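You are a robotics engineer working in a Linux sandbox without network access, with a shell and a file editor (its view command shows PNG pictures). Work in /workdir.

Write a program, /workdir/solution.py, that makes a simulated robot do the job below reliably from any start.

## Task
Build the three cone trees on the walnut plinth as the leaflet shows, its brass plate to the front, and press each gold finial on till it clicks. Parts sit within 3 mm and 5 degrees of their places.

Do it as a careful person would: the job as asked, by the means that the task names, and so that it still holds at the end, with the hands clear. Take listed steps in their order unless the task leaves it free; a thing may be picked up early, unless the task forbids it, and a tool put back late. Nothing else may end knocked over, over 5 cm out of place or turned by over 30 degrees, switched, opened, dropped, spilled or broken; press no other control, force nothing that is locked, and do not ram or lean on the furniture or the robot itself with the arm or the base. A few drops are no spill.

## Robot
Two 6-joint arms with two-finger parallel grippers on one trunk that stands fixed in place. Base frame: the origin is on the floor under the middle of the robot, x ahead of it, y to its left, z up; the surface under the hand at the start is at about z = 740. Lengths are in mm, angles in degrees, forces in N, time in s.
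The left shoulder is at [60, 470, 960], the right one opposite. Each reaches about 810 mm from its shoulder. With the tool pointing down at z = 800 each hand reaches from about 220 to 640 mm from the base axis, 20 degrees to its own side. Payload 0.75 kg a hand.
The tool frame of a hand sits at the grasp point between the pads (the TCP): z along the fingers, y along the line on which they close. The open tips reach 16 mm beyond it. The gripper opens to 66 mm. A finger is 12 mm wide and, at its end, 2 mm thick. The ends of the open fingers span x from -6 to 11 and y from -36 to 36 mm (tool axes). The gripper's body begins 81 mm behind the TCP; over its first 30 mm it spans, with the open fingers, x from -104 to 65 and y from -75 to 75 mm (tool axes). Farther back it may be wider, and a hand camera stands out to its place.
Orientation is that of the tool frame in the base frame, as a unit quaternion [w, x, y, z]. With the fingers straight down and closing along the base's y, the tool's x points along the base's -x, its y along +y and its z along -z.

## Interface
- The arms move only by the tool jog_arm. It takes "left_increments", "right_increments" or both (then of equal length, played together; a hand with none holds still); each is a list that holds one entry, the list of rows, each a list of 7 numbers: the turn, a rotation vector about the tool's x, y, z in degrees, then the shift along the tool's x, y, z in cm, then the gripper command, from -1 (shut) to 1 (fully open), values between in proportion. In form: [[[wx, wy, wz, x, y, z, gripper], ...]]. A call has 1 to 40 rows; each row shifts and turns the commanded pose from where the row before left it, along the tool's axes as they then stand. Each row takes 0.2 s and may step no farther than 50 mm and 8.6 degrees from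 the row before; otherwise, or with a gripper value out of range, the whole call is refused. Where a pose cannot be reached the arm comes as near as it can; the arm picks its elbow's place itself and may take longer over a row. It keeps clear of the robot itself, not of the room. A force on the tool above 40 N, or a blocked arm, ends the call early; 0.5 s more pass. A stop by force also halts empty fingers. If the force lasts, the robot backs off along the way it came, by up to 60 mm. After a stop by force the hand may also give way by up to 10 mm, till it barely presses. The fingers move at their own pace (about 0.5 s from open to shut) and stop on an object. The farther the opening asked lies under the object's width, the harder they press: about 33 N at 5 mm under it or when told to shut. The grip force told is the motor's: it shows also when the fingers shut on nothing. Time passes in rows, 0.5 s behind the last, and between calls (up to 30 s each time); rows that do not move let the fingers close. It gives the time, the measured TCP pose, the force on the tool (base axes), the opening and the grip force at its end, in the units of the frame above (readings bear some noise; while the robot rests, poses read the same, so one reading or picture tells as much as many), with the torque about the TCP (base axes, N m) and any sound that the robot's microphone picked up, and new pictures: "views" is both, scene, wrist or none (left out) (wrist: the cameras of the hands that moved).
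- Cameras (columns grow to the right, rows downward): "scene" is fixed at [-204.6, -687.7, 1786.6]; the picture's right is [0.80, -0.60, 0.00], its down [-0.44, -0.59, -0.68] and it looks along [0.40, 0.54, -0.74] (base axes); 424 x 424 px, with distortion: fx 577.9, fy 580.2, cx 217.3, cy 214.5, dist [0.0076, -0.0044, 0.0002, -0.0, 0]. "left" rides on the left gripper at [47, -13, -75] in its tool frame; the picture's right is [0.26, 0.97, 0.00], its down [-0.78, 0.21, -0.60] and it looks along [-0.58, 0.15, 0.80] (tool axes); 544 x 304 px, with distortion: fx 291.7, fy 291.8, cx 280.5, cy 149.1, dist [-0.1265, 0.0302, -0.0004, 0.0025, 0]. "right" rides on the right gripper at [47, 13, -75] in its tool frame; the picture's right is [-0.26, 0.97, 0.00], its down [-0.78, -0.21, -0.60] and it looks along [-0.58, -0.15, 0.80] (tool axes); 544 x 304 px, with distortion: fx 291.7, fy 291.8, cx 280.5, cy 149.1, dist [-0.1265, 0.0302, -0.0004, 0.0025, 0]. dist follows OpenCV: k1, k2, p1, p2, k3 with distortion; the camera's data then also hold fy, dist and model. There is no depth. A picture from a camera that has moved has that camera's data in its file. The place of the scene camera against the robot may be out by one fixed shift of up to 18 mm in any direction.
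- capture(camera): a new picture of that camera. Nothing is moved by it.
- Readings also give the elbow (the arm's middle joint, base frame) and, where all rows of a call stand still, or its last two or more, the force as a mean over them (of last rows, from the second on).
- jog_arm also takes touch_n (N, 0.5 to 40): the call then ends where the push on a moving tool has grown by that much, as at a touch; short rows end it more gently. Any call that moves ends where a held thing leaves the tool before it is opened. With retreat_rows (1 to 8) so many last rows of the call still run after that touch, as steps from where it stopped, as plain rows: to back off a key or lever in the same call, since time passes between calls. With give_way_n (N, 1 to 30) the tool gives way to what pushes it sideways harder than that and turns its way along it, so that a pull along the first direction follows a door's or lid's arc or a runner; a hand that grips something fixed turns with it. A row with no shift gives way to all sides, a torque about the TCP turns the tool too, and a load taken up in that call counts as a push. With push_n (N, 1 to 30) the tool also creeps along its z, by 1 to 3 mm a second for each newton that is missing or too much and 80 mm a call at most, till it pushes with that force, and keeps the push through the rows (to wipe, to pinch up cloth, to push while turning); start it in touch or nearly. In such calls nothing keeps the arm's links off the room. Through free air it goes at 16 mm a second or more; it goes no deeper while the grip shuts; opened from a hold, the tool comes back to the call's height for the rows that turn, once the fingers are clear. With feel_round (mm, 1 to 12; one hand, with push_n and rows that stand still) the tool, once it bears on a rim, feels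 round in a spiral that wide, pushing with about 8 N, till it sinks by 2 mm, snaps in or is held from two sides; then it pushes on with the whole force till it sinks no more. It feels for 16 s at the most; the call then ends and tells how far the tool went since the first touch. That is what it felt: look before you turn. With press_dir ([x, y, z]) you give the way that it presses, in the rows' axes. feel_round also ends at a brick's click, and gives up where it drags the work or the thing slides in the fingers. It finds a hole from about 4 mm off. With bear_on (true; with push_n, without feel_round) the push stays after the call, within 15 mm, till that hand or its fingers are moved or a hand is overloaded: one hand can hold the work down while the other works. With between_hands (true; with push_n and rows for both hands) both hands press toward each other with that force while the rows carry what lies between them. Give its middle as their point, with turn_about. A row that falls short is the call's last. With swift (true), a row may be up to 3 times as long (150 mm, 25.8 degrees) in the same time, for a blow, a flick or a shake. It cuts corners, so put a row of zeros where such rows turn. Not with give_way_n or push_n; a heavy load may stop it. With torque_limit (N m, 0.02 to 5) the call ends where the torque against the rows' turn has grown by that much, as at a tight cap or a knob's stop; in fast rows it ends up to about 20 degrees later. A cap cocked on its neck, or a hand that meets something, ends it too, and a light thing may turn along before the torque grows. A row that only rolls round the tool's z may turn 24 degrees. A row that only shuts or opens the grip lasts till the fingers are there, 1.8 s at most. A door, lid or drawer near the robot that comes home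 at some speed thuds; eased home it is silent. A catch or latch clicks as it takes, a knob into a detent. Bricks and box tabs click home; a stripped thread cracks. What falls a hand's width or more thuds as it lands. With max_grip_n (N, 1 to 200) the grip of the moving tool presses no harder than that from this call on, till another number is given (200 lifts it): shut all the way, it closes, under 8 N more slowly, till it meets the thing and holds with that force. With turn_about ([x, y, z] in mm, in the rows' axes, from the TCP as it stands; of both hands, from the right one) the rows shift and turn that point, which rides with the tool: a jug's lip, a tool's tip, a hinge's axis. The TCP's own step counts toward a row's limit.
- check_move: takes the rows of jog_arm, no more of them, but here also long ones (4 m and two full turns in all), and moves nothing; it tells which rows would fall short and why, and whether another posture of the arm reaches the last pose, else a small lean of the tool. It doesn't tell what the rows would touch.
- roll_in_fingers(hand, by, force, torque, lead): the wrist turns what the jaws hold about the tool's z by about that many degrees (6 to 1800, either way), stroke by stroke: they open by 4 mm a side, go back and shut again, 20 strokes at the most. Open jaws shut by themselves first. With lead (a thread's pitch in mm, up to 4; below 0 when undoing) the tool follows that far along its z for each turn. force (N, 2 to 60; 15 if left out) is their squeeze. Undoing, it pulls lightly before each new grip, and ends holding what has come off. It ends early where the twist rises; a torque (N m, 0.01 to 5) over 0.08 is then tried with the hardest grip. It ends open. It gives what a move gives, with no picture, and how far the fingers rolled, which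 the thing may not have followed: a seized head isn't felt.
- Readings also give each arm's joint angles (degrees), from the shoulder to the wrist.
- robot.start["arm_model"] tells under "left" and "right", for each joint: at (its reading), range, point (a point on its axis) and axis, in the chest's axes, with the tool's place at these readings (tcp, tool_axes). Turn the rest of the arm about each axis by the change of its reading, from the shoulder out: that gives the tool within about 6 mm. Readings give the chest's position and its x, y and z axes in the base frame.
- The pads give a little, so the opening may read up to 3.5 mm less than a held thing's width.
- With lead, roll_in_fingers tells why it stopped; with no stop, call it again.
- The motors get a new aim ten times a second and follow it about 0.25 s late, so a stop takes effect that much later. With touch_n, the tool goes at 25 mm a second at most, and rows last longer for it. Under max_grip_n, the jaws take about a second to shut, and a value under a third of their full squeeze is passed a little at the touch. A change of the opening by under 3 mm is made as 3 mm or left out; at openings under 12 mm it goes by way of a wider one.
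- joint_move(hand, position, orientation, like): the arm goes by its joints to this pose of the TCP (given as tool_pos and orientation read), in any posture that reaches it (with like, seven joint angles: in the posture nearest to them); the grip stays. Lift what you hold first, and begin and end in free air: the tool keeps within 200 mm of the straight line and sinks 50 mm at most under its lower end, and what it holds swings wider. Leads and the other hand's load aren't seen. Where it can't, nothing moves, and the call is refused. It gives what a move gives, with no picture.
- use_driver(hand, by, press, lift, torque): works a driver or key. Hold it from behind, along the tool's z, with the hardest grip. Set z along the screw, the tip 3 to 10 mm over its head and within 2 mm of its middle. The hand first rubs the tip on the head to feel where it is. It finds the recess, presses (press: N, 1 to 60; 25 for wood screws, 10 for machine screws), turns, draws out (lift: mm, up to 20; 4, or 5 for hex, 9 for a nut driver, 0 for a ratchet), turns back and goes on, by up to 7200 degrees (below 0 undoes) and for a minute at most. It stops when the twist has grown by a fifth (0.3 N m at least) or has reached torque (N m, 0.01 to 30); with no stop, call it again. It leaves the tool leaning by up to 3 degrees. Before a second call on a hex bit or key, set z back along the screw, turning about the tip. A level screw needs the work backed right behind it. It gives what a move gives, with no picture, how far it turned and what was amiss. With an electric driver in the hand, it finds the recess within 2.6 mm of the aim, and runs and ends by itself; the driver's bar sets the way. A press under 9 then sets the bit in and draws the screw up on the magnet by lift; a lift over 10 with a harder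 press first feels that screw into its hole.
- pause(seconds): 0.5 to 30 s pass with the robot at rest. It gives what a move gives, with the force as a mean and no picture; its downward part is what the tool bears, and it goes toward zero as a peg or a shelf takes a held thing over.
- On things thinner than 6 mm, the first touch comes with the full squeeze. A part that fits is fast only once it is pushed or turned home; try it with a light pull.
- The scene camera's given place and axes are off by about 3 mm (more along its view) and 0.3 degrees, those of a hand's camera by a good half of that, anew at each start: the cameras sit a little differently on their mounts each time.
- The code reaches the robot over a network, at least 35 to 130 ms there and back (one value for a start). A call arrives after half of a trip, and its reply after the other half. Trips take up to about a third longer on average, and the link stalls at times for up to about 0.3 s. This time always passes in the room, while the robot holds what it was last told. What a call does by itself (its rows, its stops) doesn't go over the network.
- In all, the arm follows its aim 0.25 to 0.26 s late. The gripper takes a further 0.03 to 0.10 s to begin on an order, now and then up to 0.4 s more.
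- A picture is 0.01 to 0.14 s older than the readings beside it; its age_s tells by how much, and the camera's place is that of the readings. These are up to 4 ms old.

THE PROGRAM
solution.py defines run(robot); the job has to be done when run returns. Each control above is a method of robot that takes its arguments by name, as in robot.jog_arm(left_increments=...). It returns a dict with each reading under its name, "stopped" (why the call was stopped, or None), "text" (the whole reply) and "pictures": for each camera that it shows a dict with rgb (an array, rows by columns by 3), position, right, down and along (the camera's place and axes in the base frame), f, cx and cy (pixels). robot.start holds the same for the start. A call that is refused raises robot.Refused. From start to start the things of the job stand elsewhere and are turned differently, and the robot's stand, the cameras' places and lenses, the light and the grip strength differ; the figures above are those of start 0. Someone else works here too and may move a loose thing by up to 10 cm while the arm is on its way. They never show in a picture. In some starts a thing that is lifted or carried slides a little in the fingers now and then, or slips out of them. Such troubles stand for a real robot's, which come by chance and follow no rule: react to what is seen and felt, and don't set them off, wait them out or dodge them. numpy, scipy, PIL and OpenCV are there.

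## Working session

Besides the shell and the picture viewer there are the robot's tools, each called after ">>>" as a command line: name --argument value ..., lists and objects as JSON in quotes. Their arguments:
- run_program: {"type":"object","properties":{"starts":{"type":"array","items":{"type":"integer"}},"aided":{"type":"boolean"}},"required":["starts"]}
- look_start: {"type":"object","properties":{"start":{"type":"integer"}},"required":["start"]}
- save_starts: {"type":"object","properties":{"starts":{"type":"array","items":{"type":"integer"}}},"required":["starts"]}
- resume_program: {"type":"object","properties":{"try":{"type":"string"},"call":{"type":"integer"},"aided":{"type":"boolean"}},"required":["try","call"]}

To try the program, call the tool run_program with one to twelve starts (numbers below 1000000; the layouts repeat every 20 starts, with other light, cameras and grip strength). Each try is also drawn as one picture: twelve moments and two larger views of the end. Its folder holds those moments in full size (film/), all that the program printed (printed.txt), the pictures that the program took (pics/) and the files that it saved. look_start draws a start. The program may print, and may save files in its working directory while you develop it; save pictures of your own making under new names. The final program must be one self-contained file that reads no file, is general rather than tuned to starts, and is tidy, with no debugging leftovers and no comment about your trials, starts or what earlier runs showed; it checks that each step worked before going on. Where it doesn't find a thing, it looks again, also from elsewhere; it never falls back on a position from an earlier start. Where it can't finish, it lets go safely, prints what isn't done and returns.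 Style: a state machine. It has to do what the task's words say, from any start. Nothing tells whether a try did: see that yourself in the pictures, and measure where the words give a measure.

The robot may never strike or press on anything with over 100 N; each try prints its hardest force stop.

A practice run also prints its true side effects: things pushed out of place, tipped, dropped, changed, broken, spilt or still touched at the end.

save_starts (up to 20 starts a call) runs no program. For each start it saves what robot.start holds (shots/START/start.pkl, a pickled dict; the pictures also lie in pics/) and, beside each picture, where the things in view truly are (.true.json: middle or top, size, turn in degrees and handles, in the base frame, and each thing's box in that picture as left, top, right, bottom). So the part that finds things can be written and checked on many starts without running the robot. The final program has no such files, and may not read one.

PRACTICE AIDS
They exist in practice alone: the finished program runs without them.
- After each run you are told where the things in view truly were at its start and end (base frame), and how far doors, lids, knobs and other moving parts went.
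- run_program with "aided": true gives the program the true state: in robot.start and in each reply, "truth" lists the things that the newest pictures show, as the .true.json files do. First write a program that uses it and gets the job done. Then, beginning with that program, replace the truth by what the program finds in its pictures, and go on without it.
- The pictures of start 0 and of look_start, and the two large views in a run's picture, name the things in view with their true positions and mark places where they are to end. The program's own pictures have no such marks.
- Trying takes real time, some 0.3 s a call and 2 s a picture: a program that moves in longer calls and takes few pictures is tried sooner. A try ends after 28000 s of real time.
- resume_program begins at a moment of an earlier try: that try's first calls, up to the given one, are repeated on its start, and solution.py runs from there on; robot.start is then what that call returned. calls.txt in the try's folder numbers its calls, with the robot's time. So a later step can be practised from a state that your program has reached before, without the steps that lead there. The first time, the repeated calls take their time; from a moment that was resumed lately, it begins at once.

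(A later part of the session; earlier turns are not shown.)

```bash
cd /workdir; wc -l src/*.py
```

```text
    88 src/10_geometry.py
    92 src/20_arm.py
    32 src/25_gripper.py
    97 src/30_view.py
    97 src/35_shape.py
   134 src/37_parts.py
   114 src/40_fit.py
    44 src/42_holes.py
   126 src/44_calibrate.py
   244 src/46_find.py
   173 src/50_hand.py
   270 src/55_scene.py
   116 src/60_plan.py
   108 src/65_hold.py
   496 src/70_job.py
  2231 total
```

```bash
cd /workdir && cat src/10_geometry.py src/20_arm.py src/25_gripper.py src/50_hand.py
```

```text
import copy
import dataclasses
import functools
import itertools

import numpy as np
import cv2
from scipy.optimize import least_squares
from scipy.sparse.csgraph import dijkstra
from scipy.spatial import ConvexHull
from scipy.spatial.transform import Rotation

UP = np.array([0.0, 0.0, 1.0])


# ----------------------------------------------------------------------------- geometry

def turn(vector):
    """Rotation matrix of a rotation vector in degrees."""
    return Rotation.from_rotvec(np.radians(vector)).as_matrix()


def turn_of(matrix):
    """Rotation vector, in degrees, of a rotation matrix."""
    return np.degrees(Rotation.from_matrix(matrix).as_rotvec())


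def about(axis, degrees):
    """Rotation matrices about a coordinate axis (0, 1 or 2)."""
    a = np.radians(np.asarray(degrees, float))
    i, j = (axis + 1) % 3, (axis + 2) % 3
    m = np.zeros(a.shape + (3, 3))
    m[..., axis, axis] = 1
    m[..., i, i] = m[..., j, j] = np.cos(a)
    m[..., j, i] = np.sin(a)
    m[..., i, j] = -np.sin(a)
    return m


def unit(v):
    return v / (np.linalg.norm(v, axis=-1, keepdims=True) + 1e-12)


def angle_between(a, b):
    return float(np.degrees(np.arccos(np.clip(unit(a) @ unit(b), -1, 1))))


def frame_of(axis):
    """A rotation whose z is the given axis."""
    x = np.cross([0.0, 1.0, 0.0], axis) if abs(axis[2]) > 0.7 else np.cross(axis, UP)
    x = unit(x)
    return np.column_stack([x, np.cross(axis, x), axis])


def heading(degrees):
    a = np.radians(degrees)
    return np.stack([np.cos(a), np.sin(a), np.zeros_like(a)], -1)


def attitude(azimuth, lean):
    """Tool pointing down, then leant by `lean` so that the fingers point toward `azimuth`."""
    return about(2, azimuth) @ about(1, 180.0 - np.asarray(lean, float))


class Solid:
    """A convex body, given by its corners."""

    def __init__(self, corners):
        hull = ConvexHull(np.asarray(corners, float))
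        self.corners = hull.points[hull.vertices]
        self.planes = np.unique(np.round(hull.equations, 5), axis=0)

    def distance(self, points):
        """Signed distance of points, never overestimated."""
        return (points @ self.planes[:, :3].T + self.planes[:, 3]).max(-1)

    def blocks(self, eye, points, grow=0.0):
        """Which of the sight lines from eye to the points pass through the body."""
        start = self.planes[:, :3] @ eye + self.planes[:, 3] - grow
        rate = (points - eye) @ self.planes[:, :3].T
        t = -start / np.where(np.abs(rate) < 1e-9, 1e-9, rate)
        enter = np.where(rate < 0, t, 0.0).max(-1)
        leave = np.where(rate >= 0, t, 1.0).min(-1)
        return np.maximum(enter, 0.0) < np.minimum(leave, 1.0)


def box(xs, ys, zs):
    return np.array([[x, y, z] for x in xs for y in ys for z in zs], float)


# ----------------------------------------------------------------------------- the arms

UPPER_ARM = np.array([59.55, 0.0, 300.0])
FOREARM = 300.0
WRIST_TO_TCP = 199.7
JOINT_LOW = np.array([-150.0, -95.0, 14.0, -115.0, 16.0, -168.0])
JOINT_HIGH = np.array([150.0, 66.0, 160.0, 115.0, 118.0, 168.0])
JOINT_LEVERS = np.array([9.0, 9.0, 7.0, 3.5, 4.0, 2.5])
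# What a calibration holds: joint offsets, shift and tilt of the shoulder, turn and shift of
# the camera on its mount, and the sag of the wrist under the gripper's weight.
CAL_START = np.array([0.0] * 17 + [0.3])
CAL_SPREAD = np.array([1, .5, .5, 3, 2, 3, 5, 5, 8, .3, .3, .15, .15, .15, 1.3, 1.3, 1.3, .15])


class Kinematics:
    """One arm: where its motors say the tool is, and where it truly is once calibrated."""

    def __init__(self, side):
        self.side = side
        self.shoulder = np.array([60.0, -470.0 * side, 960.0])
        self.cal = CAL_START.copy()
        self.mount = None

    def chain(self, q):
        """Elbow, wrist, forearm frame and tool rotation for joint angles."""
        s = self.side
        upper = about(2, s * q[..., 0]) @ about(1, q[..., 1])
        elbow = self.shoulder + upper @ UPPER_ARM
        fore = upper @ about(1, q[..., 2]) @ about(2, s * q[..., 3])
        tool = fore @ about(1, q[..., 4]) @ about(2, s * q[..., 5])
        return elbow, elbow + FOREARM * fore[..., 2], fore, tool

    def read_pose(self, q):
        _, wrist, _, tool = self.chain(q)
        return tool, wrist + WRIST_TO_TCP * tool[..., 2]

    def read_joints(self, rot, pos):
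        """Inverse of read_pose; NaN where the pose is out of reach."""
        w = pos - WRIST_TO_TCP * rot[..., 2] - self.shoulder
        d, a, b = np.linalg.norm(w, axis=-1), np.linalg.norm(UPPER_ARM), FOREARM
        azimuth = np.degrees(np.arctan2(w[..., 1], w[..., 0]))
        slope = np.degrees(np.arctan2(np.hypot(w[..., 0], w[..., 1]), w[..., 2]))
        with np.errstate(invalid="ignore"):
            upper = slope - np.degrees(np.arccos((a * a + d * d - b * b) / (2 * a * d)))
            fore = slope + np.degrees(np.arccos((b * b + d * d - a * a) / (2 * b * d)))
        upper = upper - np.degrees(np.arctan2(UPPER_ARM[0], UPPER_ARM[2]))
        m = np.swapaxes(about(2, azimuth) @ about(1, fore), -1, -2) @ rot
        roll = np.degrees(np.arctan2(m[..., 1, 2], m[..., 0, 2]))
        pitch = np.degrees(np.arccos(np.clip(m[..., 2, 2], -1, 1)))
        spin = np.degrees(np.arctan2(m[..., 2, 1], -m[..., 2, 0]))
        s = self.side
        return np.stack([s * azimuth, upper, fore - upper, s * roll, pitch, s * spin], -1)

    def joint_errors(self, q, cal):
        _, _, fore, tool = self.chain(q)
        moment = np.cross(tool @ np.array([-0.16, 0.0, 0.72]), -UP)
        axes = np.stack([self.side * fore[..., 2], fore[..., 1], self.side * tool[..., 2]], -2)
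        sag = cal[17] * (axes @ moment[..., None])[..., 0]
        return cal[:6] + np.concatenate([np.zeros_like(sag), sag], -1)

    def pose(self, q, cal=None):
        """True rotation and position of the tool."""
        cal = self.cal if cal is None else cal
        rot, pos = self.read_pose(q + self.joint_errors(q, cal))
        tilt = about(0, cal[9]) @ about(1, cal[10])
        return tilt @ rot, (pos - self.shoulder) @ tilt.T + self.shoulder + cal[6:9]

    def joints(self, rot, pos):
        """Inverse of pose; NaN where the pose is out of reach or near a joint's limit."""
        tilt = about(0, self.cal[9]) @ about(1, self.cal[10])
        pos = (pos - self.shoulder - self.cal[6:9]) @ tilt + self.shoulder
        q = self.read_joints(tilt.T @ rot, pos)
        q = q - self.joint_errors(q - self.cal[:6], self.cal)
        allowed = ((q > JOINT_LOW) & (q < JOINT_HIGH)).all(-1)
        return np.where(allowed[..., None], q, np.nan)

    def lens(self, cal=None):
        """True rotation and position of the camera in the tool's axes."""
        cal = self.cal if cal is None else cal
        return self.mount[0] @ turn(cal[11:14]), self.mount[1] + cal[14:17]

    def camera(self, q, cal=None):
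        """True rotation and position of the camera."""
        (rot, pos), (lens_rot, lens_pos) = self.pose(q, cal), self.lens(cal)
        return rot @ lens_rot, pos + rot @ lens_pos

    def joints_of(self, view):
        """The joint angles at which a picture was taken, from its camera's given place."""
        rot = view.rot @ self.mount[0].T
        return self.read_joints(rot, view.eye - rot @ self.mount[1])


@functools.lru_cache(maxsize=None)
def gripper_solids(opening, side):
    """The gripper as convex bodies in the tool's axes: the fingers first, then the body."""
    half = opening / 2
    bodies = []
    for s in (1, -1):
        sections = [((-1, 8), 0, 2, 16.5), ((-8, 12), 0, 9, 0), ((-24, 25), 3.5, 29, -35), ((-29, 29), 5, 29, -50)]
        bodies.append(np.vstack([box(xs, (s * (half + a), s * (half + b)), (z,)) for xs, a, b, z in sections]))
    bodies += [box((-22, 21), (s * (half - 4), s * (half + 29)), (-73, -52)) for s in (1, -1)]
    bodies.append(box((-25, 23), (-75, 75), (-100, -73)))
    bodies.append(box((-40, 12), (-16, 16), (-135, -85)))
    bodies.append([[x, y, z] for x, z in ((-104, -96), (-64, -113), (-74, -135), (-112, -118), (-40, -135))
                   for y in (-22, 22)])
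    bodies.append(box((23, 64), (13 * side - 11, 13 * side + 11), (-93, -71)))
    bodies.append(np.vstack([40 * heading(np.arange(0, 360, 45.0)) + z * UP for z in (-135, -230)]))
    return [Solid(corners) for corners in bodies]


@functools.lru_cache(maxsize=None)
def gripper_points(opening, side):
    """Points spread over the gripper's outside: those of the fingers, and those of the body."""
    solids, groups = gripper_solids(opening, side), []
    for solid in solids:
        triangles = solid.corners[ConvexHull(solid.corners).simplices]
        shares = np.array([[a, b, 24 - a - b] for a in range(25) for b in range(25 - a)]) / 24
        points = (shares @ triangles).reshape(-1, 3)
        points = points[np.unique(np.floor(points / 10), axis=0, return_index=True)[1]]
        points = points[np.min([other.distance(points) for other in solids], 0) > -1]
        groups.append(np.vstack([solid.corners, points]))
    return np.vstack(groups[:2]), np.vstack(groups[2:])


# ----------------------------------------------------------------------------- moving a hand

FRICTION = np.array([0.17, 0.37, 0.42, 0.16, 0.25, 0.18])
STIFFNESS = np.radians([43.0, 265.0, 227.0, 10.0, 37.0, 10.4])
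FULL_OPENING = 66.0
SLIDE = 3.0
HARDEST_PUSH = 36.0


class Hand:
    """Moves one arm. Each command leads the joints by the angle that their friction takes up."""

    def __init__(self, robot, name):
        self.robot, self.name = robot, name
        self.kin = Kinematics(1 if name == "right" else -1)
        self.grip = 1.0
        self.lead = self.sense = self.sliding = np.zeros(6)
        self.clicked = False
        self.mounts = []
        self.view = None
        self.read(robot.start)

    def read(self, reply):
        self.reply = reply
        w, x, y, z = reply[self.name + "_orientation"]
        self.told = Rotation.from_quat([x, y, z, w]).as_matrix(), np.array(reply[self.name + "_tool_pos"], float)
        self.q = self.kin.read_joints(*self.told)
        if np.isnan(self.q).any():
            self.q = np.delete(np.array(reply[self.name + "_joint angles"], float), 2)
        self.opening = float(reply[self.name + "_opening"])
        self.listen(reply)

    def listen(self, reply):
        sounds = [line for line in reply["text"].splitlines() if line.startswith("heard")]
        self.clicked |= any("snap" in sound or "click" in sound for sound in sounds)

    def pose(self):
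        return self.kin.pose(self.q)

    def picture(self):
        """A new picture; each also tells once more how the camera is given to sit on the tool."""
        reply = self.robot.capture(camera=self.name)
        self.listen(reply)
        picture = reply["pictures"][self.name]
        view, (rot, pos) = View(picture), self.told
        self.mounts.append((rot.T @ view.rot, (view.eye - pos) @ rot))
        return picture

    def fix_mount(self):
        rots, places = zip(*self.mounts)
        self.kin.mount = Rotation.from_matrix(rots).mean().as_matrix(), np.mean(places, 0)

    def look(self):
        self.view = HandView(self.picture(), self.kin, self.opening)
        self.q = self.view.q
        return self.view

    def friction(self, q):
        """The shoulder's friction grows with the arm's reach."""
        reach = np.linalg.norm((self.kin.chain(q)[1] - self.kin.shoulder)[:2])
        return FRICTION + np.array([0, 0.00163 * reach, 0, 0, 0, 0])

    def rows_to(self, aims):
        """The rows that lead from the last command through some sets of joint angles."""
        track = [self.q + self.lead]
        for aim in aims:
            rot, pos = self.kin.read_pose(np.array([track[-1], aim]))
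            size = max(np.linalg.norm(pos[1] - pos[0]) / 42, np.linalg.norm(turn_of(rot[0].T @ rot[1])) / 7.5)
            track += list(np.linspace(track[-1], aim, int(size) + 2)[1:])
        rot, pos = self.kin.read_pose(np.array(track))
        return [[*turn_of(rot[i].T @ rot[i + 1]), *((pos[i + 1] - pos[i]) @ rot[i] / 10), self.grip]
                for i in range(len(track) - 1)]

    def send(self, aims, rest=0, **options):
        """Commands the joint angles in turn, and then so many rows of rest."""
        rows = np.array(self.rows_to(aims) + [[0, 0, 0, 0, 0, 0, self.grip]] * rest, float).tolist()
        before, command = self.q, aims[-1] if len(aims) else self.q + self.lead
        for i in range(0, len(rows), 40):
            try:
                self.read(self.robot.jog_arm(**{self.name + "_increments": [rows[i:i + 40]]}, views="none", **options))
            except self.robot.Refused as refusal:
                raise Trouble(f"a move was refused: {refusal}") from refusal
            stop = self.reply["stopped"] or "out of reach" * ("out of reach" in self.reply["text"])
            if stop:
                self.lead = self.sliding = np.zeros(6)
                raise Trouble(f"the {self.name} arm stopped early: {stop}")
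        self.lead = command - self.q
        self.sliding = self.sense * (self.sense * (self.q - before) * JOINT_LEVERS > SLIDE)

    def make_up(self, share, expected=0.0):
        """Has the next commands make up for a share of the joints' lag that friction doesn't explain."""
        lag, friction = self.lead - expected, self.friction(self.q)
        explained = np.where(self.sliding != 0, self.sliding * friction, np.clip(lag, -friction, friction))
        self.lead = self.lead - share * (lag - explained)
        return share * (lag - explained)

    def aims_for(self, track):
        """The commands under which the joints follow a track of joint angles."""
        ways = np.diff(np.vstack([self.q, track]), axis=0) * JOINT_LEVERS
        senses = np.clip(ways * len(track) / 0.3, -1, 1)
        self.sense = np.trunc(senses[-1])
        return [q + sense * self.friction(q) for q, sense in zip(track, senses)]

    def joints(self, rot, pos):
        q = self.kin.joints(rot, pos)
        if np.isnan(q).any():
            raise Trouble(f"a place is out of the {self.name} arm's reach")
        return q

    def slide(self, rot, pos, step=12.0, free=True, **options):
        """Moves the tool along the straight way to a true pose; free tells that it meets nothing."""
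        rot0, pos0 = self.pose()
        swing, length = turn_of(rot @ rot0.T), np.linalg.norm(pos - pos0)
        count = int(max(length / step, np.linalg.norm(swing) / 4)) + 1
        t = np.arange(1, count + 1)[:, None] / count
        self.send(self.aims_for(self.joints(turn(t * swing) @ rot0, pos0 + t * (pos - pos0))), **options)
        if free:
            self.make_up(0.45 if length < 30 else 0.8)

    def settle(self, rot, pos, within, tries):
        """Corrects till the tool is at the pose."""
        for _ in range(tries):
            if np.linalg.norm(self.pose()[1] - pos) < within:
                break
            self.slide(rot, pos)

    def push(self, rot, pos, contact, force):
        """Leads the joints beyond a pose by what makes a point of the tool push down with that force."""
        q = self.joints(rot, pos)
        rots, places = self.kin.pose(q + 0.01 * np.vstack([np.zeros(6), np.eye(6)]))
        heights = (places + rots @ contact)[:, 2] / 1000
        torques = force * (heights[0] - heights[1:]) / np.radians(0.01)
        self.ease_to(q + np.sign(self.joints(rot, pos - UP) - q) * self.friction(q) + torques / STIFFNESS)

    def bear_down(self, rot, pos, contact):
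        """Pushes straight down at a place, harder and harder, till it clicks or the tool slides off."""
        for force in np.arange(2, HARDEST_PUSH, 2):
            self.push(rot, pos * [1, 1, 0] + self.pose()[1] * UP, contact, force)
            now, place = self.pose()
            stray = place + now @ contact - pos - rot @ contact
            felt = np.linalg.norm(self.reply[self.name + "_force"])
            if self.clicked or stray[2] < -13 or np.linalg.norm(stray[:2]) > 8 or felt > HARDEST_PUSH:
                break
        self.relax()

    def ease_to(self, aim):
        last = self.q + self.lead
        count = int(np.linalg.norm((aim - last) * JOINT_LEVERS) / 8) + 1
        self.send(np.linspace(last, aim, count + 1)[1:])

    def relax(self):
        """Stops pushing on whatever the tool touches."""
        self.ease_to(self.q)

    def travel(self, corners, pace=1.0):
        """Runs along straight lines in joint space, slowly at both ends."""
        corners = np.vstack([self.q, corners])
        fine = np.vstack([np.linspace(a, b, 60, endpoint=False) for a, b in zip(corners, corners[1:])] + [corners[-1]])
        rot, pos = self.kin.read_pose(fine)
        swing = np.linalg.norm(turn_of(np.swapaxes(rot[:-1], 1, 2) @ rot[1:]), axis=1)
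        steps = np.maximum(np.linalg.norm(np.diff(pos, axis=0), axis=1), 5 * swing) + 1e-6
        done = np.cumsum(steps) - steps / 2
        speed = pace * np.minimum(32, 10 + 0.4 * np.minimum(done, steps.sum() - done))
        clock = np.concatenate([[0], np.cumsum(steps / speed)])
        ticks = np.linspace(0, clock[-1], int(clock[-1]) + 2)[1:]
        self.send(self.aims_for(np.column_stack([np.interp(ticks, clock, angles) for angles in fine.T])), rest=1)
        self.make_up(1.0)

    def set_opening(self, width, rest=2, **options):
        self.grip = float(np.clip(2 * width / FULL_OPENING - 1, -1, 1))
        self.send([], rest, **options)
```

```bash
cd /workdir && cat src/60_plan.py src/65_hold.py
```

```text
# ----------------------------------------------------------------------------- choosing postures

AZIMUTHS = np.arange(-180, 180, 6.0)
LEANS = (35, 25, 45, 55, 70, 90, 18, 10)
STAND_OFF = 65.0
DESCENT = 6.0
HOVER = 17.0
LIFT = 45.0
PAD_MIDDLE = 3.0
# A finial is pressed with the palm, whose groove takes its spike, while the fingers stand open round the tree.
PALM = np.array([5.0, 0.0, -72.0])
SPIKE = 23.6
PRESS_STAND_OFF = 85.0


def way_cost(q, gap, least=2.5):
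    """Prefers room, and postures away from full stretch and from the joints' limits."""
    q = np.nan_to_num(q)
    excess = [(60 - q[..., 2]) / 22, (32 - q[..., 4]) / 9, (q[..., 4] - 105) / 9, np.abs(q[..., 3]) / 45,
              (np.abs(q[..., 5]) - 60) / 50]
    strain = sum(np.maximum(term, 0) ** 2 for term in excess).max(1)
    return np.where(gap >= least, strain + (np.maximum(12 - gap, 0) / 4) ** 2, np.inf)


def grip_pose(scene, part, rot):
    """Where the tool stands when it grips a part with that rotation, and by how much the floor holds it up."""
    kind = part.kind
    place = part.pose.at(kind.grip) - rot @ [PAD_MIDDLE, 0, kind.depth]
    halves = np.outer([-1, 1], [kind.width / 2, kind.opening / 2 + 2]).ravel()
    tips = box((-1, 8), halves, (16.5,)) @ np.swapaxes(rot, -1, -2) + place[..., None, :]
    raised = np.maximum((scene.floor_at(tips) - 1.5 - tips[..., 2]).max(-1), 0)
    return place + raised[..., None] * UP, raised


def press_pose(finial, rot):
    return finial.pose.at(SPIKE) - rot @ PALM


def planned_load(kind, lean):
    """A part as it would sit in the fingers, in the tool's axes."""
    axis = UP @ attitude(0, lean)
    return Part(kind, Pose([PAD_MIDDLE, 0, kind.depth] - kind.grip * axis, axis))


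def best_pick(kin, things, scene, part, lean):
    """The cost of the best way to pick a part up, with the tool's rotation and the fingers' opening."""
    kind = part.kind
    rots = frame_of(part.pose.axis) @ attitude(AZIMUTHS, lean)
    places, raised = grip_pose(scene, part, rots)
    ups, backs = np.array([0, 1, 0.6, 0])[:, None] * DESCENT, np.array([0, 0, 0.4, 1])[:, None] * STAND_OFF
    ways = places[:, None] + ups * UP - backs * rots[:, None, :, 2]
    others = [thing for thing in things if thing is not part]
    if not part.stands() and part.bounds()[0][2] > PLINTH_TOP - 8:
        others = [thing for thing in others if thing is not scene.plinth]
    floor = TABLE_TOP - 3
    lifts = places[:, None] + np.array([[0, 0, 20], [0, 0, LIFT]])
    lifting = Space(kin, others, kind.width).along(rots[:, None], lifts, floor)[1]
    picks = []
    for opening, penalty in ((kind.opening, 0.0), (kind.width + 11, 2.5)):
        q, gap = Space(kin, others, opening).along(rots[:, None], ways, floor)
        own = Space(kin, [part], opening).along(rots[:, None], ways, floor)[1]
        gap = np.where((own > 1.5) & (raised < 6.5), np.minimum(gap, lifting), -1)
        cost = way_cost(q, gap) + (raised / 2.5) ** 2 + penalty
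        picks.append((cost.min(), rots[cost.argmin()], opening))
    return min(picks, key=lambda pick: pick[0])


def best_seating(kin, things, load, seat, entry, least=5.5):
    """The cost of the best way to lower a load from entry into a pose, and the tool's rotation."""
    forward = unit(np.cross([0, 1, 0], load.pose.axis))
    upright = np.array([forward, np.cross(load.pose.axis, forward), load.pose.axis])
    rots = frame_of(seat.axis) @ about(2, AZIMUTHS) @ upright
    places = np.linspace(entry + HOVER * UP, seat.foot + 2 * UP, 5) - (rots @ load.pose.foot)[:, None]
    retreat = places[:, -1:] - np.array([[0.4], [1]]) * STAND_OFF * rots[:, None, :, 2]
    ways = np.concatenate([places, retreat], 1)
    cost = way_cost(*Space(kin, things, load.kind.opening).along(rots[:, None], ways, BOARD_TOP - 1), least)
    return cost.min(), rots[cost.argmin()]


def best_press(kin, things, finial):
    """The cost of the best way to press a finial home, and the tool's rotation."""
    azimuths, leans = (grid.ravel() for grid in np.meshgrid(AZIMUTHS, (0, 5, 10, 15, 20, 25, 32)))
    rots = attitude(azimuths, leans)
    ways = press_pose(finial, rots)[:, None] - np.array([[0], [0.4], [1]]) * PRESS_STAND_OFF * rots[:, None, :, 2]
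    others = [thing for thing in things if thing is not finial]
    cost = way_cost(*Space(kin, others, FULL_OPENING).along(rots[:, None], ways)) + (leans / 14) ** 2
    return cost.min(), rots[cost.argmin()]


def vantages(space, eye, marks, near, ignoring, rng):
    """Up to two postures, close to a given one, from which the camera sees the marks from different sides.

    eye is the camera's view in the tool's axes."""
    swing, lean, reach, u, v = rng.uniform((-65, 0, 100, 0.12, 0.15), (65, 42, 210, 0.88, 0.85), (1200, 5)).T
    across = space.kin.pose(near)[0][:, 1]
    rots = attitude(np.degrees(np.arctan2(-across[0], across[1])) + swing, lean)
    spots = eye.eye + reach[:, None] * eye.rays(np.column_stack([u, v]) * eye.size)
    places = marks[0] - (rots @ spots[..., None])[..., 0]
    seen = eye.sees((marks - places[:, None]) @ rots, 8).mean(1)
    keep = np.flatnonzero(seen > 0.5)
    q, gap = space.along(rots[keep, None], places[keep, None])
    keep, q, gap = keep[gap > 14], q[gap > 14], gap[gap > 14]
    if not len(keep):
        return []
    eyes = places[keep] + rots[keep] @ eye.eye
    lines = marks + np.linspace(0.05, 0.8, 16)[:, None, None, None] * (eyes[:, None] - marks)
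    hidden = (gaps(lines, [thing for thing in space.things if thing not in ignoring]) < 1).any(0).mean(1)
    effort = np.linalg.norm((q[:, 0] - near) * JOINT_LEVERS, axis=1)
    cost = 12 * (1 - seen[keep] + hidden) + 0.5 * way_cost(q, gap - 10) + reach[keep] / 100 + effort / 300
    bearings = unit(eyes - marks[0])
    first = cost.argmin()
    apart = np.degrees(np.arccos(np.clip(bearings @ bearings[first], -1, 1)))
    second = (cost + (np.maximum(40 - apart, 0) / 16) ** 2).argmin()
    return [q[i, 0] for i in dict.fromkeys((second, first))]


# ----------------------------------------------------------------------------- a part in the hand

IN_HAND = (0.8, 0.7, 0.8, 0.4, 0.8, 0.4)
SLID = (4.0, 0.7, 4.0, 1.0, 6.0, 1.0)
# Offsets to try at a mouth: along the camera's line of sight, which it judges worst, and across it.
PECKS = [(0, 0), (1.4, 0), (-1.4, 0), (0, 1.3), (0, -1.3), (2.9, 0), (-2.9, 0)]


class Hold:
    """A part in a hand's fingers; its moves are those of the part's foot."""

    def __init__(self, hand, part):
        self.hand, self.kind = hand, part.kind
        self.rot, pos = hand.pose()
        pose = part.pose.within(self.rot, pos)
        axis = unit(pose.axis * [1, 0, 1])
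        self.gripped = Pose(pose.at(self.kind.grip) * [1, 0, 1] - self.kind.grip * axis, axis)
        self.load = Part(self.kind, self.gripped)

    def look(self):
        """A picture, in which the part's place in the fingers is measured anew."""
        view = self.hand.look()
        shape, views, pivot = self.kind.shape, [view.from_tool()], self.kind.grip
        pose, support = fit_pose(shape, self.gripped, views, IN_HAND, pivot)
        swings = (0,) if support > 0.38 else (0, -15, 15, -30, 30, -45, 45)
        guesses = [self.gripped.stepped(np.array([0, 0, 0, 0, swing, 0.0]), pivot) for swing in swings]
        slid, better = max((fit_pose(shape, guess, views, SLID, pivot) for guess in guesses), key=lambda fit: fit[1])
        if better > max(support + 0.12, 0.35):
            pose = self.gripped = slid
        self.load.pose, self.support = pose, max(support, better)
        self.hand.view = view.past(Solid(self.load.surface()), *view.tool)
        return self.hand.view

    def firm(self):
        """Whether the fingers' opening tells that the part is between them."""
        return abs(self.hand.opening - self.kind.width) < 4.8

    def pose(self):
        return self.load.pose.moved(*self.hand.pose())

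    def check(self, axis=UP):
        """Looks at the part, and aims the tool so that the part's axis is the given one."""
        view = self.look()
        now = self.rot @ self.load.pose.axis
        tilt = angle_between(now, axis)
        if not self.firm() or tilt > 12:
            raise Trouble(f"the {self.kind.name} has slid in the fingers")
        if tilt > 0.7:
            self.rot = turn(tilt * unit(np.cross(now, axis))) @ self.rot
        return view

    def tool_place(self, foot):
        return foot - self.rot @ self.load.pose.foot

    def move(self, foot, **options):
        self.hand.slide(self.rot, self.tool_place(foot), **options)

    def rise(self, height):
        """Draws the part straight up till its foot is at that height."""
        foot = self.pose().foot
        for z in np.linspace(foot[2], height, max(int((height - foot[2]) / 10), 0) + 2)[1:]:
            self.move(foot * [1, 1, 0] + z * UP, step=5.0)

    def sink(self, start, end, step, patience):
        """Works the foot down a line to its end; False once it makes no headway so many times."""
        aim = lowest = self.pose().foot[2]
        stalls, strain = 0, np.zeros(6)
        while lowest > end[2] and stalls < patience:
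            urge = 2.0 * max(stalls - 1, 0)
            aim = max(aim - step, lowest - max(step, 6) - urge, end[2] - 3.5 - urge)
            foot = end + (start - end) * np.clip((aim - end[2]) / (start[2] - end[2]), 0, 1)
            self.move(foot * [1, 1, 0] + aim * UP, step=5.0, free=False)
            height = self.pose().foot[2]
            reached, wanted = (self.hand.joints(self.rot, self.tool_place(foot * [1, 1, 0] + z * UP)) for z in (height, aim))
            made_up = self.hand.make_up(0.45, (wanted - reached) * np.clip(1 - (lowest - height) / step, 0, 1))
            stalls = stalls + (height > aim + 3) if height > lowest - 0.8 else 0
            strain = strain + made_up if stalls else np.zeros(6)
            lowest = min(lowest, height)
        self.hand.lead = self.hand.lead + strain
        return lowest <= end[2]

    def enter(self, mouth):
        """Pecks about a mouth till the foot passes it; gives the place at which it did."""
        for along, across in PECKS:
            spot = mouth + along * np.cross(self.rot[:, 1], UP) + across * self.rot[:, 1] * [1, 1, 0]
            for above in (8, 5, 2.5):
                self.move(spot + above * UP)
            if self.sink(spot, spot - 4 * UP, 2.5, 3):
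                return spot - 4 * UP
            self.move(spot + 5 * UP, free=False)
            self.check()
        raise Trouble(f"the {self.kind.name} did not go on")

    def set_down(self, start, seat):
        """Lowers the part till it is on its seat or bears on something; gives its height over the seat."""
        near = seat + (start - seat) * min(0.9, 8 / (start[2] - seat[2]))
        if self.sink(start, near, 8, 5):
            self.sink(near, seat + UP, 2.5, 2)
        return self.pose().foot[2] - seat[2]

    def centre(self, foot):
        """Corrects till the foot hangs just at a place."""
        for _ in range(12):
            if np.linalg.norm((self.pose().foot - foot) * [1, 1, 0.3]) < 0.7:
                break
            self.move(foot)
```

```bash
cd /workdir && sed -n 1,260p src/70_job.py
```

```text
# ----------------------------------------------------------------------------- the job

# Poses of the right hand (azimuth, lean, x, y, z); the left hand's are their mirror images.
PARK = (0, 0, 280, -480, 1070)
SURVEY = [(10, -10, 240, -470, 1040), (0, -20, 330, -310, 1070), (-70, -10, 480, -160, 1020),
          (20, -10, 220, -130, 1040), (60, 0, 280, -140, 1070), (60, -10, 310, -210, 1070),
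          (90, -10, 300, -160, 1040), (120, -40, 350, -140, 1040), (120, 0, 460, -160, 1040),
          (90, 0, 470, -500, 1070), (110, -20, 300, -500, 1020)]
SURVEY_PLAY = np.array([25, 8, 45, 45, 20])
# Parts with much play are centred while they still hang free, and slide the last bit by themselves.
LET_GO_OVER_SEAT = {"cone": 1.5, "collar": 5.0}
RELAY_COST = 7.0
MOST_TROUBLES = 16
MOST_PRESSES = 3
MOST_TOURS = 3
MOST_NUDGES = 14
NUDGE_FROM = 2.0
TOLERANCE = 3.0
SIDES = ("right", "middle", "left")


def posture(kin, azimuth, lean, x, y, z):
    return kin.joints(attitude(kin.side * azimuth, lean), np.array([x, kin.side * y, z], float))


@dataclasses.dataclass
class Move:
    """A part's way: which hand takes it and how, and to which tree or resting pose it goes."""

    hand: Hand
    part: Part
    rot: np.ndarray
    opening: float
    tree: int = None
    rest: Pose = None
    near: np.ndarray = None
    views: list = None
    failures: int = 0
    at_tree: bool = False


class Job:
    """The state machine: each state is a method that returns the next."""

    def __init__(self, robot):
        self.hands = [Hand(robot, "left"), Hand(robot, "right")]
        self.scene = self.move = self.hold = None
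        self.troubles = self.nudges = 0
        self.relays = self.tours = 0  # Both count from the last change to a tree.
        self.askew = []
        self.presses = [0, 0, 0]
        self.rng = np.random.default_rng(0)

    def run(self):
        state = self.calibrate
        while state is not None:
            try:
                state = state()
            except Trouble as trouble:
                print("trouble:", trouble)
                self.troubles += 1
                state = self.recover if self.troubles <= MOST_TROUBLES + 4 else None
        self.report()

    def report(self):
        """Prints what is not done."""
        trees = self.scene.trees if self.scene else [[], [], []]
        for tree, (side, parts) in enumerate(zip(SIDES, trees)):
            if len(parts) < len(LEAFLET):
                print(f"not done: the {side} tree lacks", ", ".join(step[tree].name for step in LEAFLET[len(parts):]))
            elif tree not in self.scene.clicked:
                print(f"not done: the {side} tree's finial has not clicked")
        for tree, part in self.scene.askew(TOLERANCE) if self.scene else []:
            print(f"not done: the {SIDES[tree]} tree's {part.kind.name} stands off its place")

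    # ------------------------------------------------------------------------- getting about

    def other(self, hand):
        return self.hands[hand is self.hands[0]]

    def obstacles(self, hand, parked=True):
        other = self.other(hand)
        q = posture(other.kin, *PARK) if parked else other.q
        return (self.scene.things() if self.scene else []) + ROBOT_BODY + arm_blocks(other.kin, q)

    def load_of(self, hand):
        return self.hold.load if self.hold and self.hold.hand is hand else None

    def space(self, hand):
        return Space(hand.kin, self.obstacles(hand, parked=False), hand.opening, self.load_of(hand))

    def look(self, hand):
        return self.hold.look() if self.load_of(hand) else hand.look()

    def go(self, hand, q):
        if np.abs(q - hand.q).max() < 2:
            return
        for margin in (20, 10, 4):
            corners = self.space(hand).route(hand.q, q, margin)
            if corners is not None:
                return hand.travel(corners)
        raise Trouble(f"no free way for the {hand.name} hand")

    def park(self, hand):
        self.go(hand, posture(hand.kin, *PARK))

    def tour(self, look):
        """What look gives at each hand's survey poses, which shift after a tour in vain."""
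        sights = []
        for hand in self.hands:
            self.park(hand)
        for hand in self.hands:
            for pose in SURVEY:
                shifts = self.rng.uniform(-1, 1, (8, 5)) * SURVEY_PLAY * min(self.tours, 1)
                options = [q for q in (posture(hand.kin, *(pose + shift)) for shift in shifts) if not np.isnan(q).any()]
                options = [q for q in options if self.space(hand).room(q[None])[0] > 24]
                if options:
                    self.go(hand, options[0])
                    sights.append((hand, look(hand)))
            self.park(hand)
        self.tours += 1
        return sights

    def look_round(self, hand, marks, near, ignoring):
        """Views of some marks from two sides, taken close to a posture."""
        views = []
        self.park(self.other(hand))
        for q in vantages(self.space(hand), hand.view.from_tool(), marks, near, ignoring + [self.scene.plinth], self.rng):
            self.go(hand, q)
            views.append(self.look(hand))
        return views

    def come_before(self, move):
        self.park(self.other(move.hand))
        place = grip_pose(self.scene, move.part, move.rot)[0]
        self.go(move.hand, move.hand.joints(move.rot, place - STAND_OFF * move.rot[:, 2]))
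        move.hand.set_opening(move.opening)

    def close_on(self, move):
        """Comes down on a part and closes the fingers."""
        hand, part, rot = move.hand, move.part, move.rot
        place = grip_pose(self.scene, part, rot)[0]
        for up, back in ((0.7, 18), (1, 0), (0.4, 0), (0, 0)):
            hand.slide(rot, place + up * DESCENT * UP - back * rot[:, 2])
        hand.settle(rot, place, 2.0, 2)
        hand.set_opening(0, rest=5, max_grip_n=part.kind.force)
        hold = Hold(hand, part)
        if not hold.firm():
            raise Trouble(f"the fingers missed the {part.kind.name}")
        return hold

    def let_go(self, move):
        """Opens the fingers and draws back."""
        move.hand.relax()
        move.hand.set_opening(move.part.kind.opening, rest=3)
        self.hold = None
        rot, pos = move.hand.pose()
        move.hand.slide(rot, pos - STAND_OFF * rot[:, 2], rest=1)

    # ------------------------------------------------------------------------- planning

    def hover(self, hand, load, seat, entry):
        """The tool's rotation for bringing a load into a pose, and the posture in which it hangs over the entry."""
        cost, rot = best_seating(hand.kin, self.obstacles(hand), load, seat, entry, least=0.5)
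        if cost == np.inf:
            raise Trouble(f"no room to put the {load.kind.name} in its place")
        return rot, hand.joints(rot, entry + HOVER * UP - rot @ load.pose.foot)

    def resting_place(self, hand, load, lying, onward=lambda part: 0.0):
        """The best free pose on the board to leave a load in; onward gives the cost of going on from there."""
        board, kind, things = self.scene.board, load.kind, self.obstacles(hand)
        least, best = np.inf, None
        for x, y, azimuth, drop in self.rng.uniform((-150, -330, 0, -20), (150, 330, 360, 9), (400 if lying else 150, 4)):
            drop = max(drop, 0)
            spot = board.middle + board.rot @ [x, y, 4 + drop]
            left = Part(kind, kind.lying(spot, azimuth) if lying else Pose(spot))
            if gaps(left.surface(), things).min() > 22:
                cost = best_seating(hand.kin, things, load, left.pose, left.pose.foot)[0] + 3 * drop
                cost += onward(left) if cost < least else 0
                if cost < least:
                    least, best = cost, left.pose
        if best is None:
            raise Trouble(f"no spot to put the {kind.name} down")
        return best

    def plan_move(self, parts, kinds):
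        """The easiest of the moves that take loose parts to the trees, directly or by way of the board."""
        scene, ways = self.scene, list(itertools.product(self.hands, LEANS))

        def picks_of(part, numbers):
            return [best_pick(hand.kin, self.obstacles(hand), scene, part, lean) for hand, lean in (ways[i] for i in numbers)]

        def seat_cost(tree, hand, lean):
            things = [thing for thing in self.obstacles(hand) if thing not in parts]
            cost = best_seating(hand.kin, things, planned_load(kinds[tree], lean), *scene.way_onto(tree))[0]
            return cost + abs(lean - LEANS[0]) / 12

        picks = {part: picks_of(part, range(len(ways))) for part in parts}
        pick_costs = {part: np.array([pick[0] for pick in picks[part]]) for part in parts}
        seat_costs = {tree: np.array([seat_cost(tree, *way) for way in ways]) for tree in kinds}
        pairs = [(part, tree) for part in parts for tree, kind in kinds.items()
                 if part.kind.name == kind.name and scene.threaded_on(part) in (None, tree)]
        direct = {(part, tree): (pick_costs[part] + seat_costs[tree]).min() for part, tree in pairs}
        relayed = {(part, tree): pick_costs[part].min() + seat_costs[tree].min() + RELAY_COST * 3 ** self.relays
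                   + 50 * (part.kind.role == "rod" and part.stands()) for part, tree in pairs}
        costs = {pair: min(direct[pair], relayed[pair], 200) for pair in pairs}
        orders = itertools.permutations(parts + [None] * (len(kinds) - len(parts)))
        order = min(orders, key=lambda order: sum(costs.get(pair, 1000) for pair in zip(order, kinds)))
        part, tree = min(zip(order, kinds), key=lambda pair: costs.get(pair, 1000) - 100 * (
            pair in costs and scene.threaded_on(pair[0]) is not None))
        if costs.get((part, tree), 200) == 200:
            raise Trouble(f"no {kinds[tree].role} can be reached")
        part.kind = kinds[tree]
        if direct[part, tree] <= relayed[part, tree]:
            way = (pick_costs[part] + seat_costs[tree]).argmin()
            return Move(ways[way][0], part, *picks[part][way][1:], tree=tree)
        lying = not part.stands() or part.kind.role == "rod"
        way, takers = pick_costs[part].argmin(), np.argsort(seat_costs[tree])[:8 if lying else 2]
        move = Move(ways[way][0], part, *picks[part][way][1:])
        move.rest = self.resting_place(move.hand, self.coming_load(move), lying, lambda left: min(
            pick[0] + seat_costs[tree][i] for i, pick in zip(takers, picks_of(left, takers))))
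        self.relays += 1
        return move

    def coming_load(self, move):
        return Part(move.part.kind, move.part.pose.within(move.rot, grip_pose(self.scene, move.part, move.rot)[0]))

    def plan_press(self, tree):
        finial = self.scene.trees[tree][-1]
        ways = [best_press(hand.kin, self.obstacles(hand), finial) for hand in self.hands]
        way = np.argmin([cost for cost, _ in ways])
        if ways[way][0] == np.inf:
            raise Trouble("a finial cannot be reached")
        return Move(self.hands[way], finial, ways[way][1], FULL_OPENING, tree=tree)

    def plan_nudge(self, tree, part):
        ways = list(itertools.product(self.hands, LEANS))
        picks = [best_pick(hand.kin, self.obstacles(hand), self.scene, part, lean) for hand, lean in ways]
        way = np.argmin([pick[0] + lean / 30 for pick, (_, lean) in zip(picks, ways)])
        if picks[way][0] == np.inf:
            raise Trouble(f"a {part.kind.name} cannot be reached")
        return Move(ways[way][0], part, *picks[way][1:], tree=tree)

    # ------------------------------------------------------------------------- states

    def calibrate(self):
        """Looks the table over, finds the arms' errors from those pictures, and then the parts."""
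        pictures = self.tour(Hand.picture)
        for hand in self.hands:
            hand.fix_mount()
        for hand in self.hands:
            hand.kin.cal = CAL_START.copy()
        views = [HandView(picture, hand.kin, hand.opening) for hand, picture in pictures]
        holes = Calibration(views).solve()
        for (hand, _), view in zip(pictures, views):
            hand.view = view
        self.scene = Scene(holes, Plan(views, *TABLE_AREA))
        return self.choose
```

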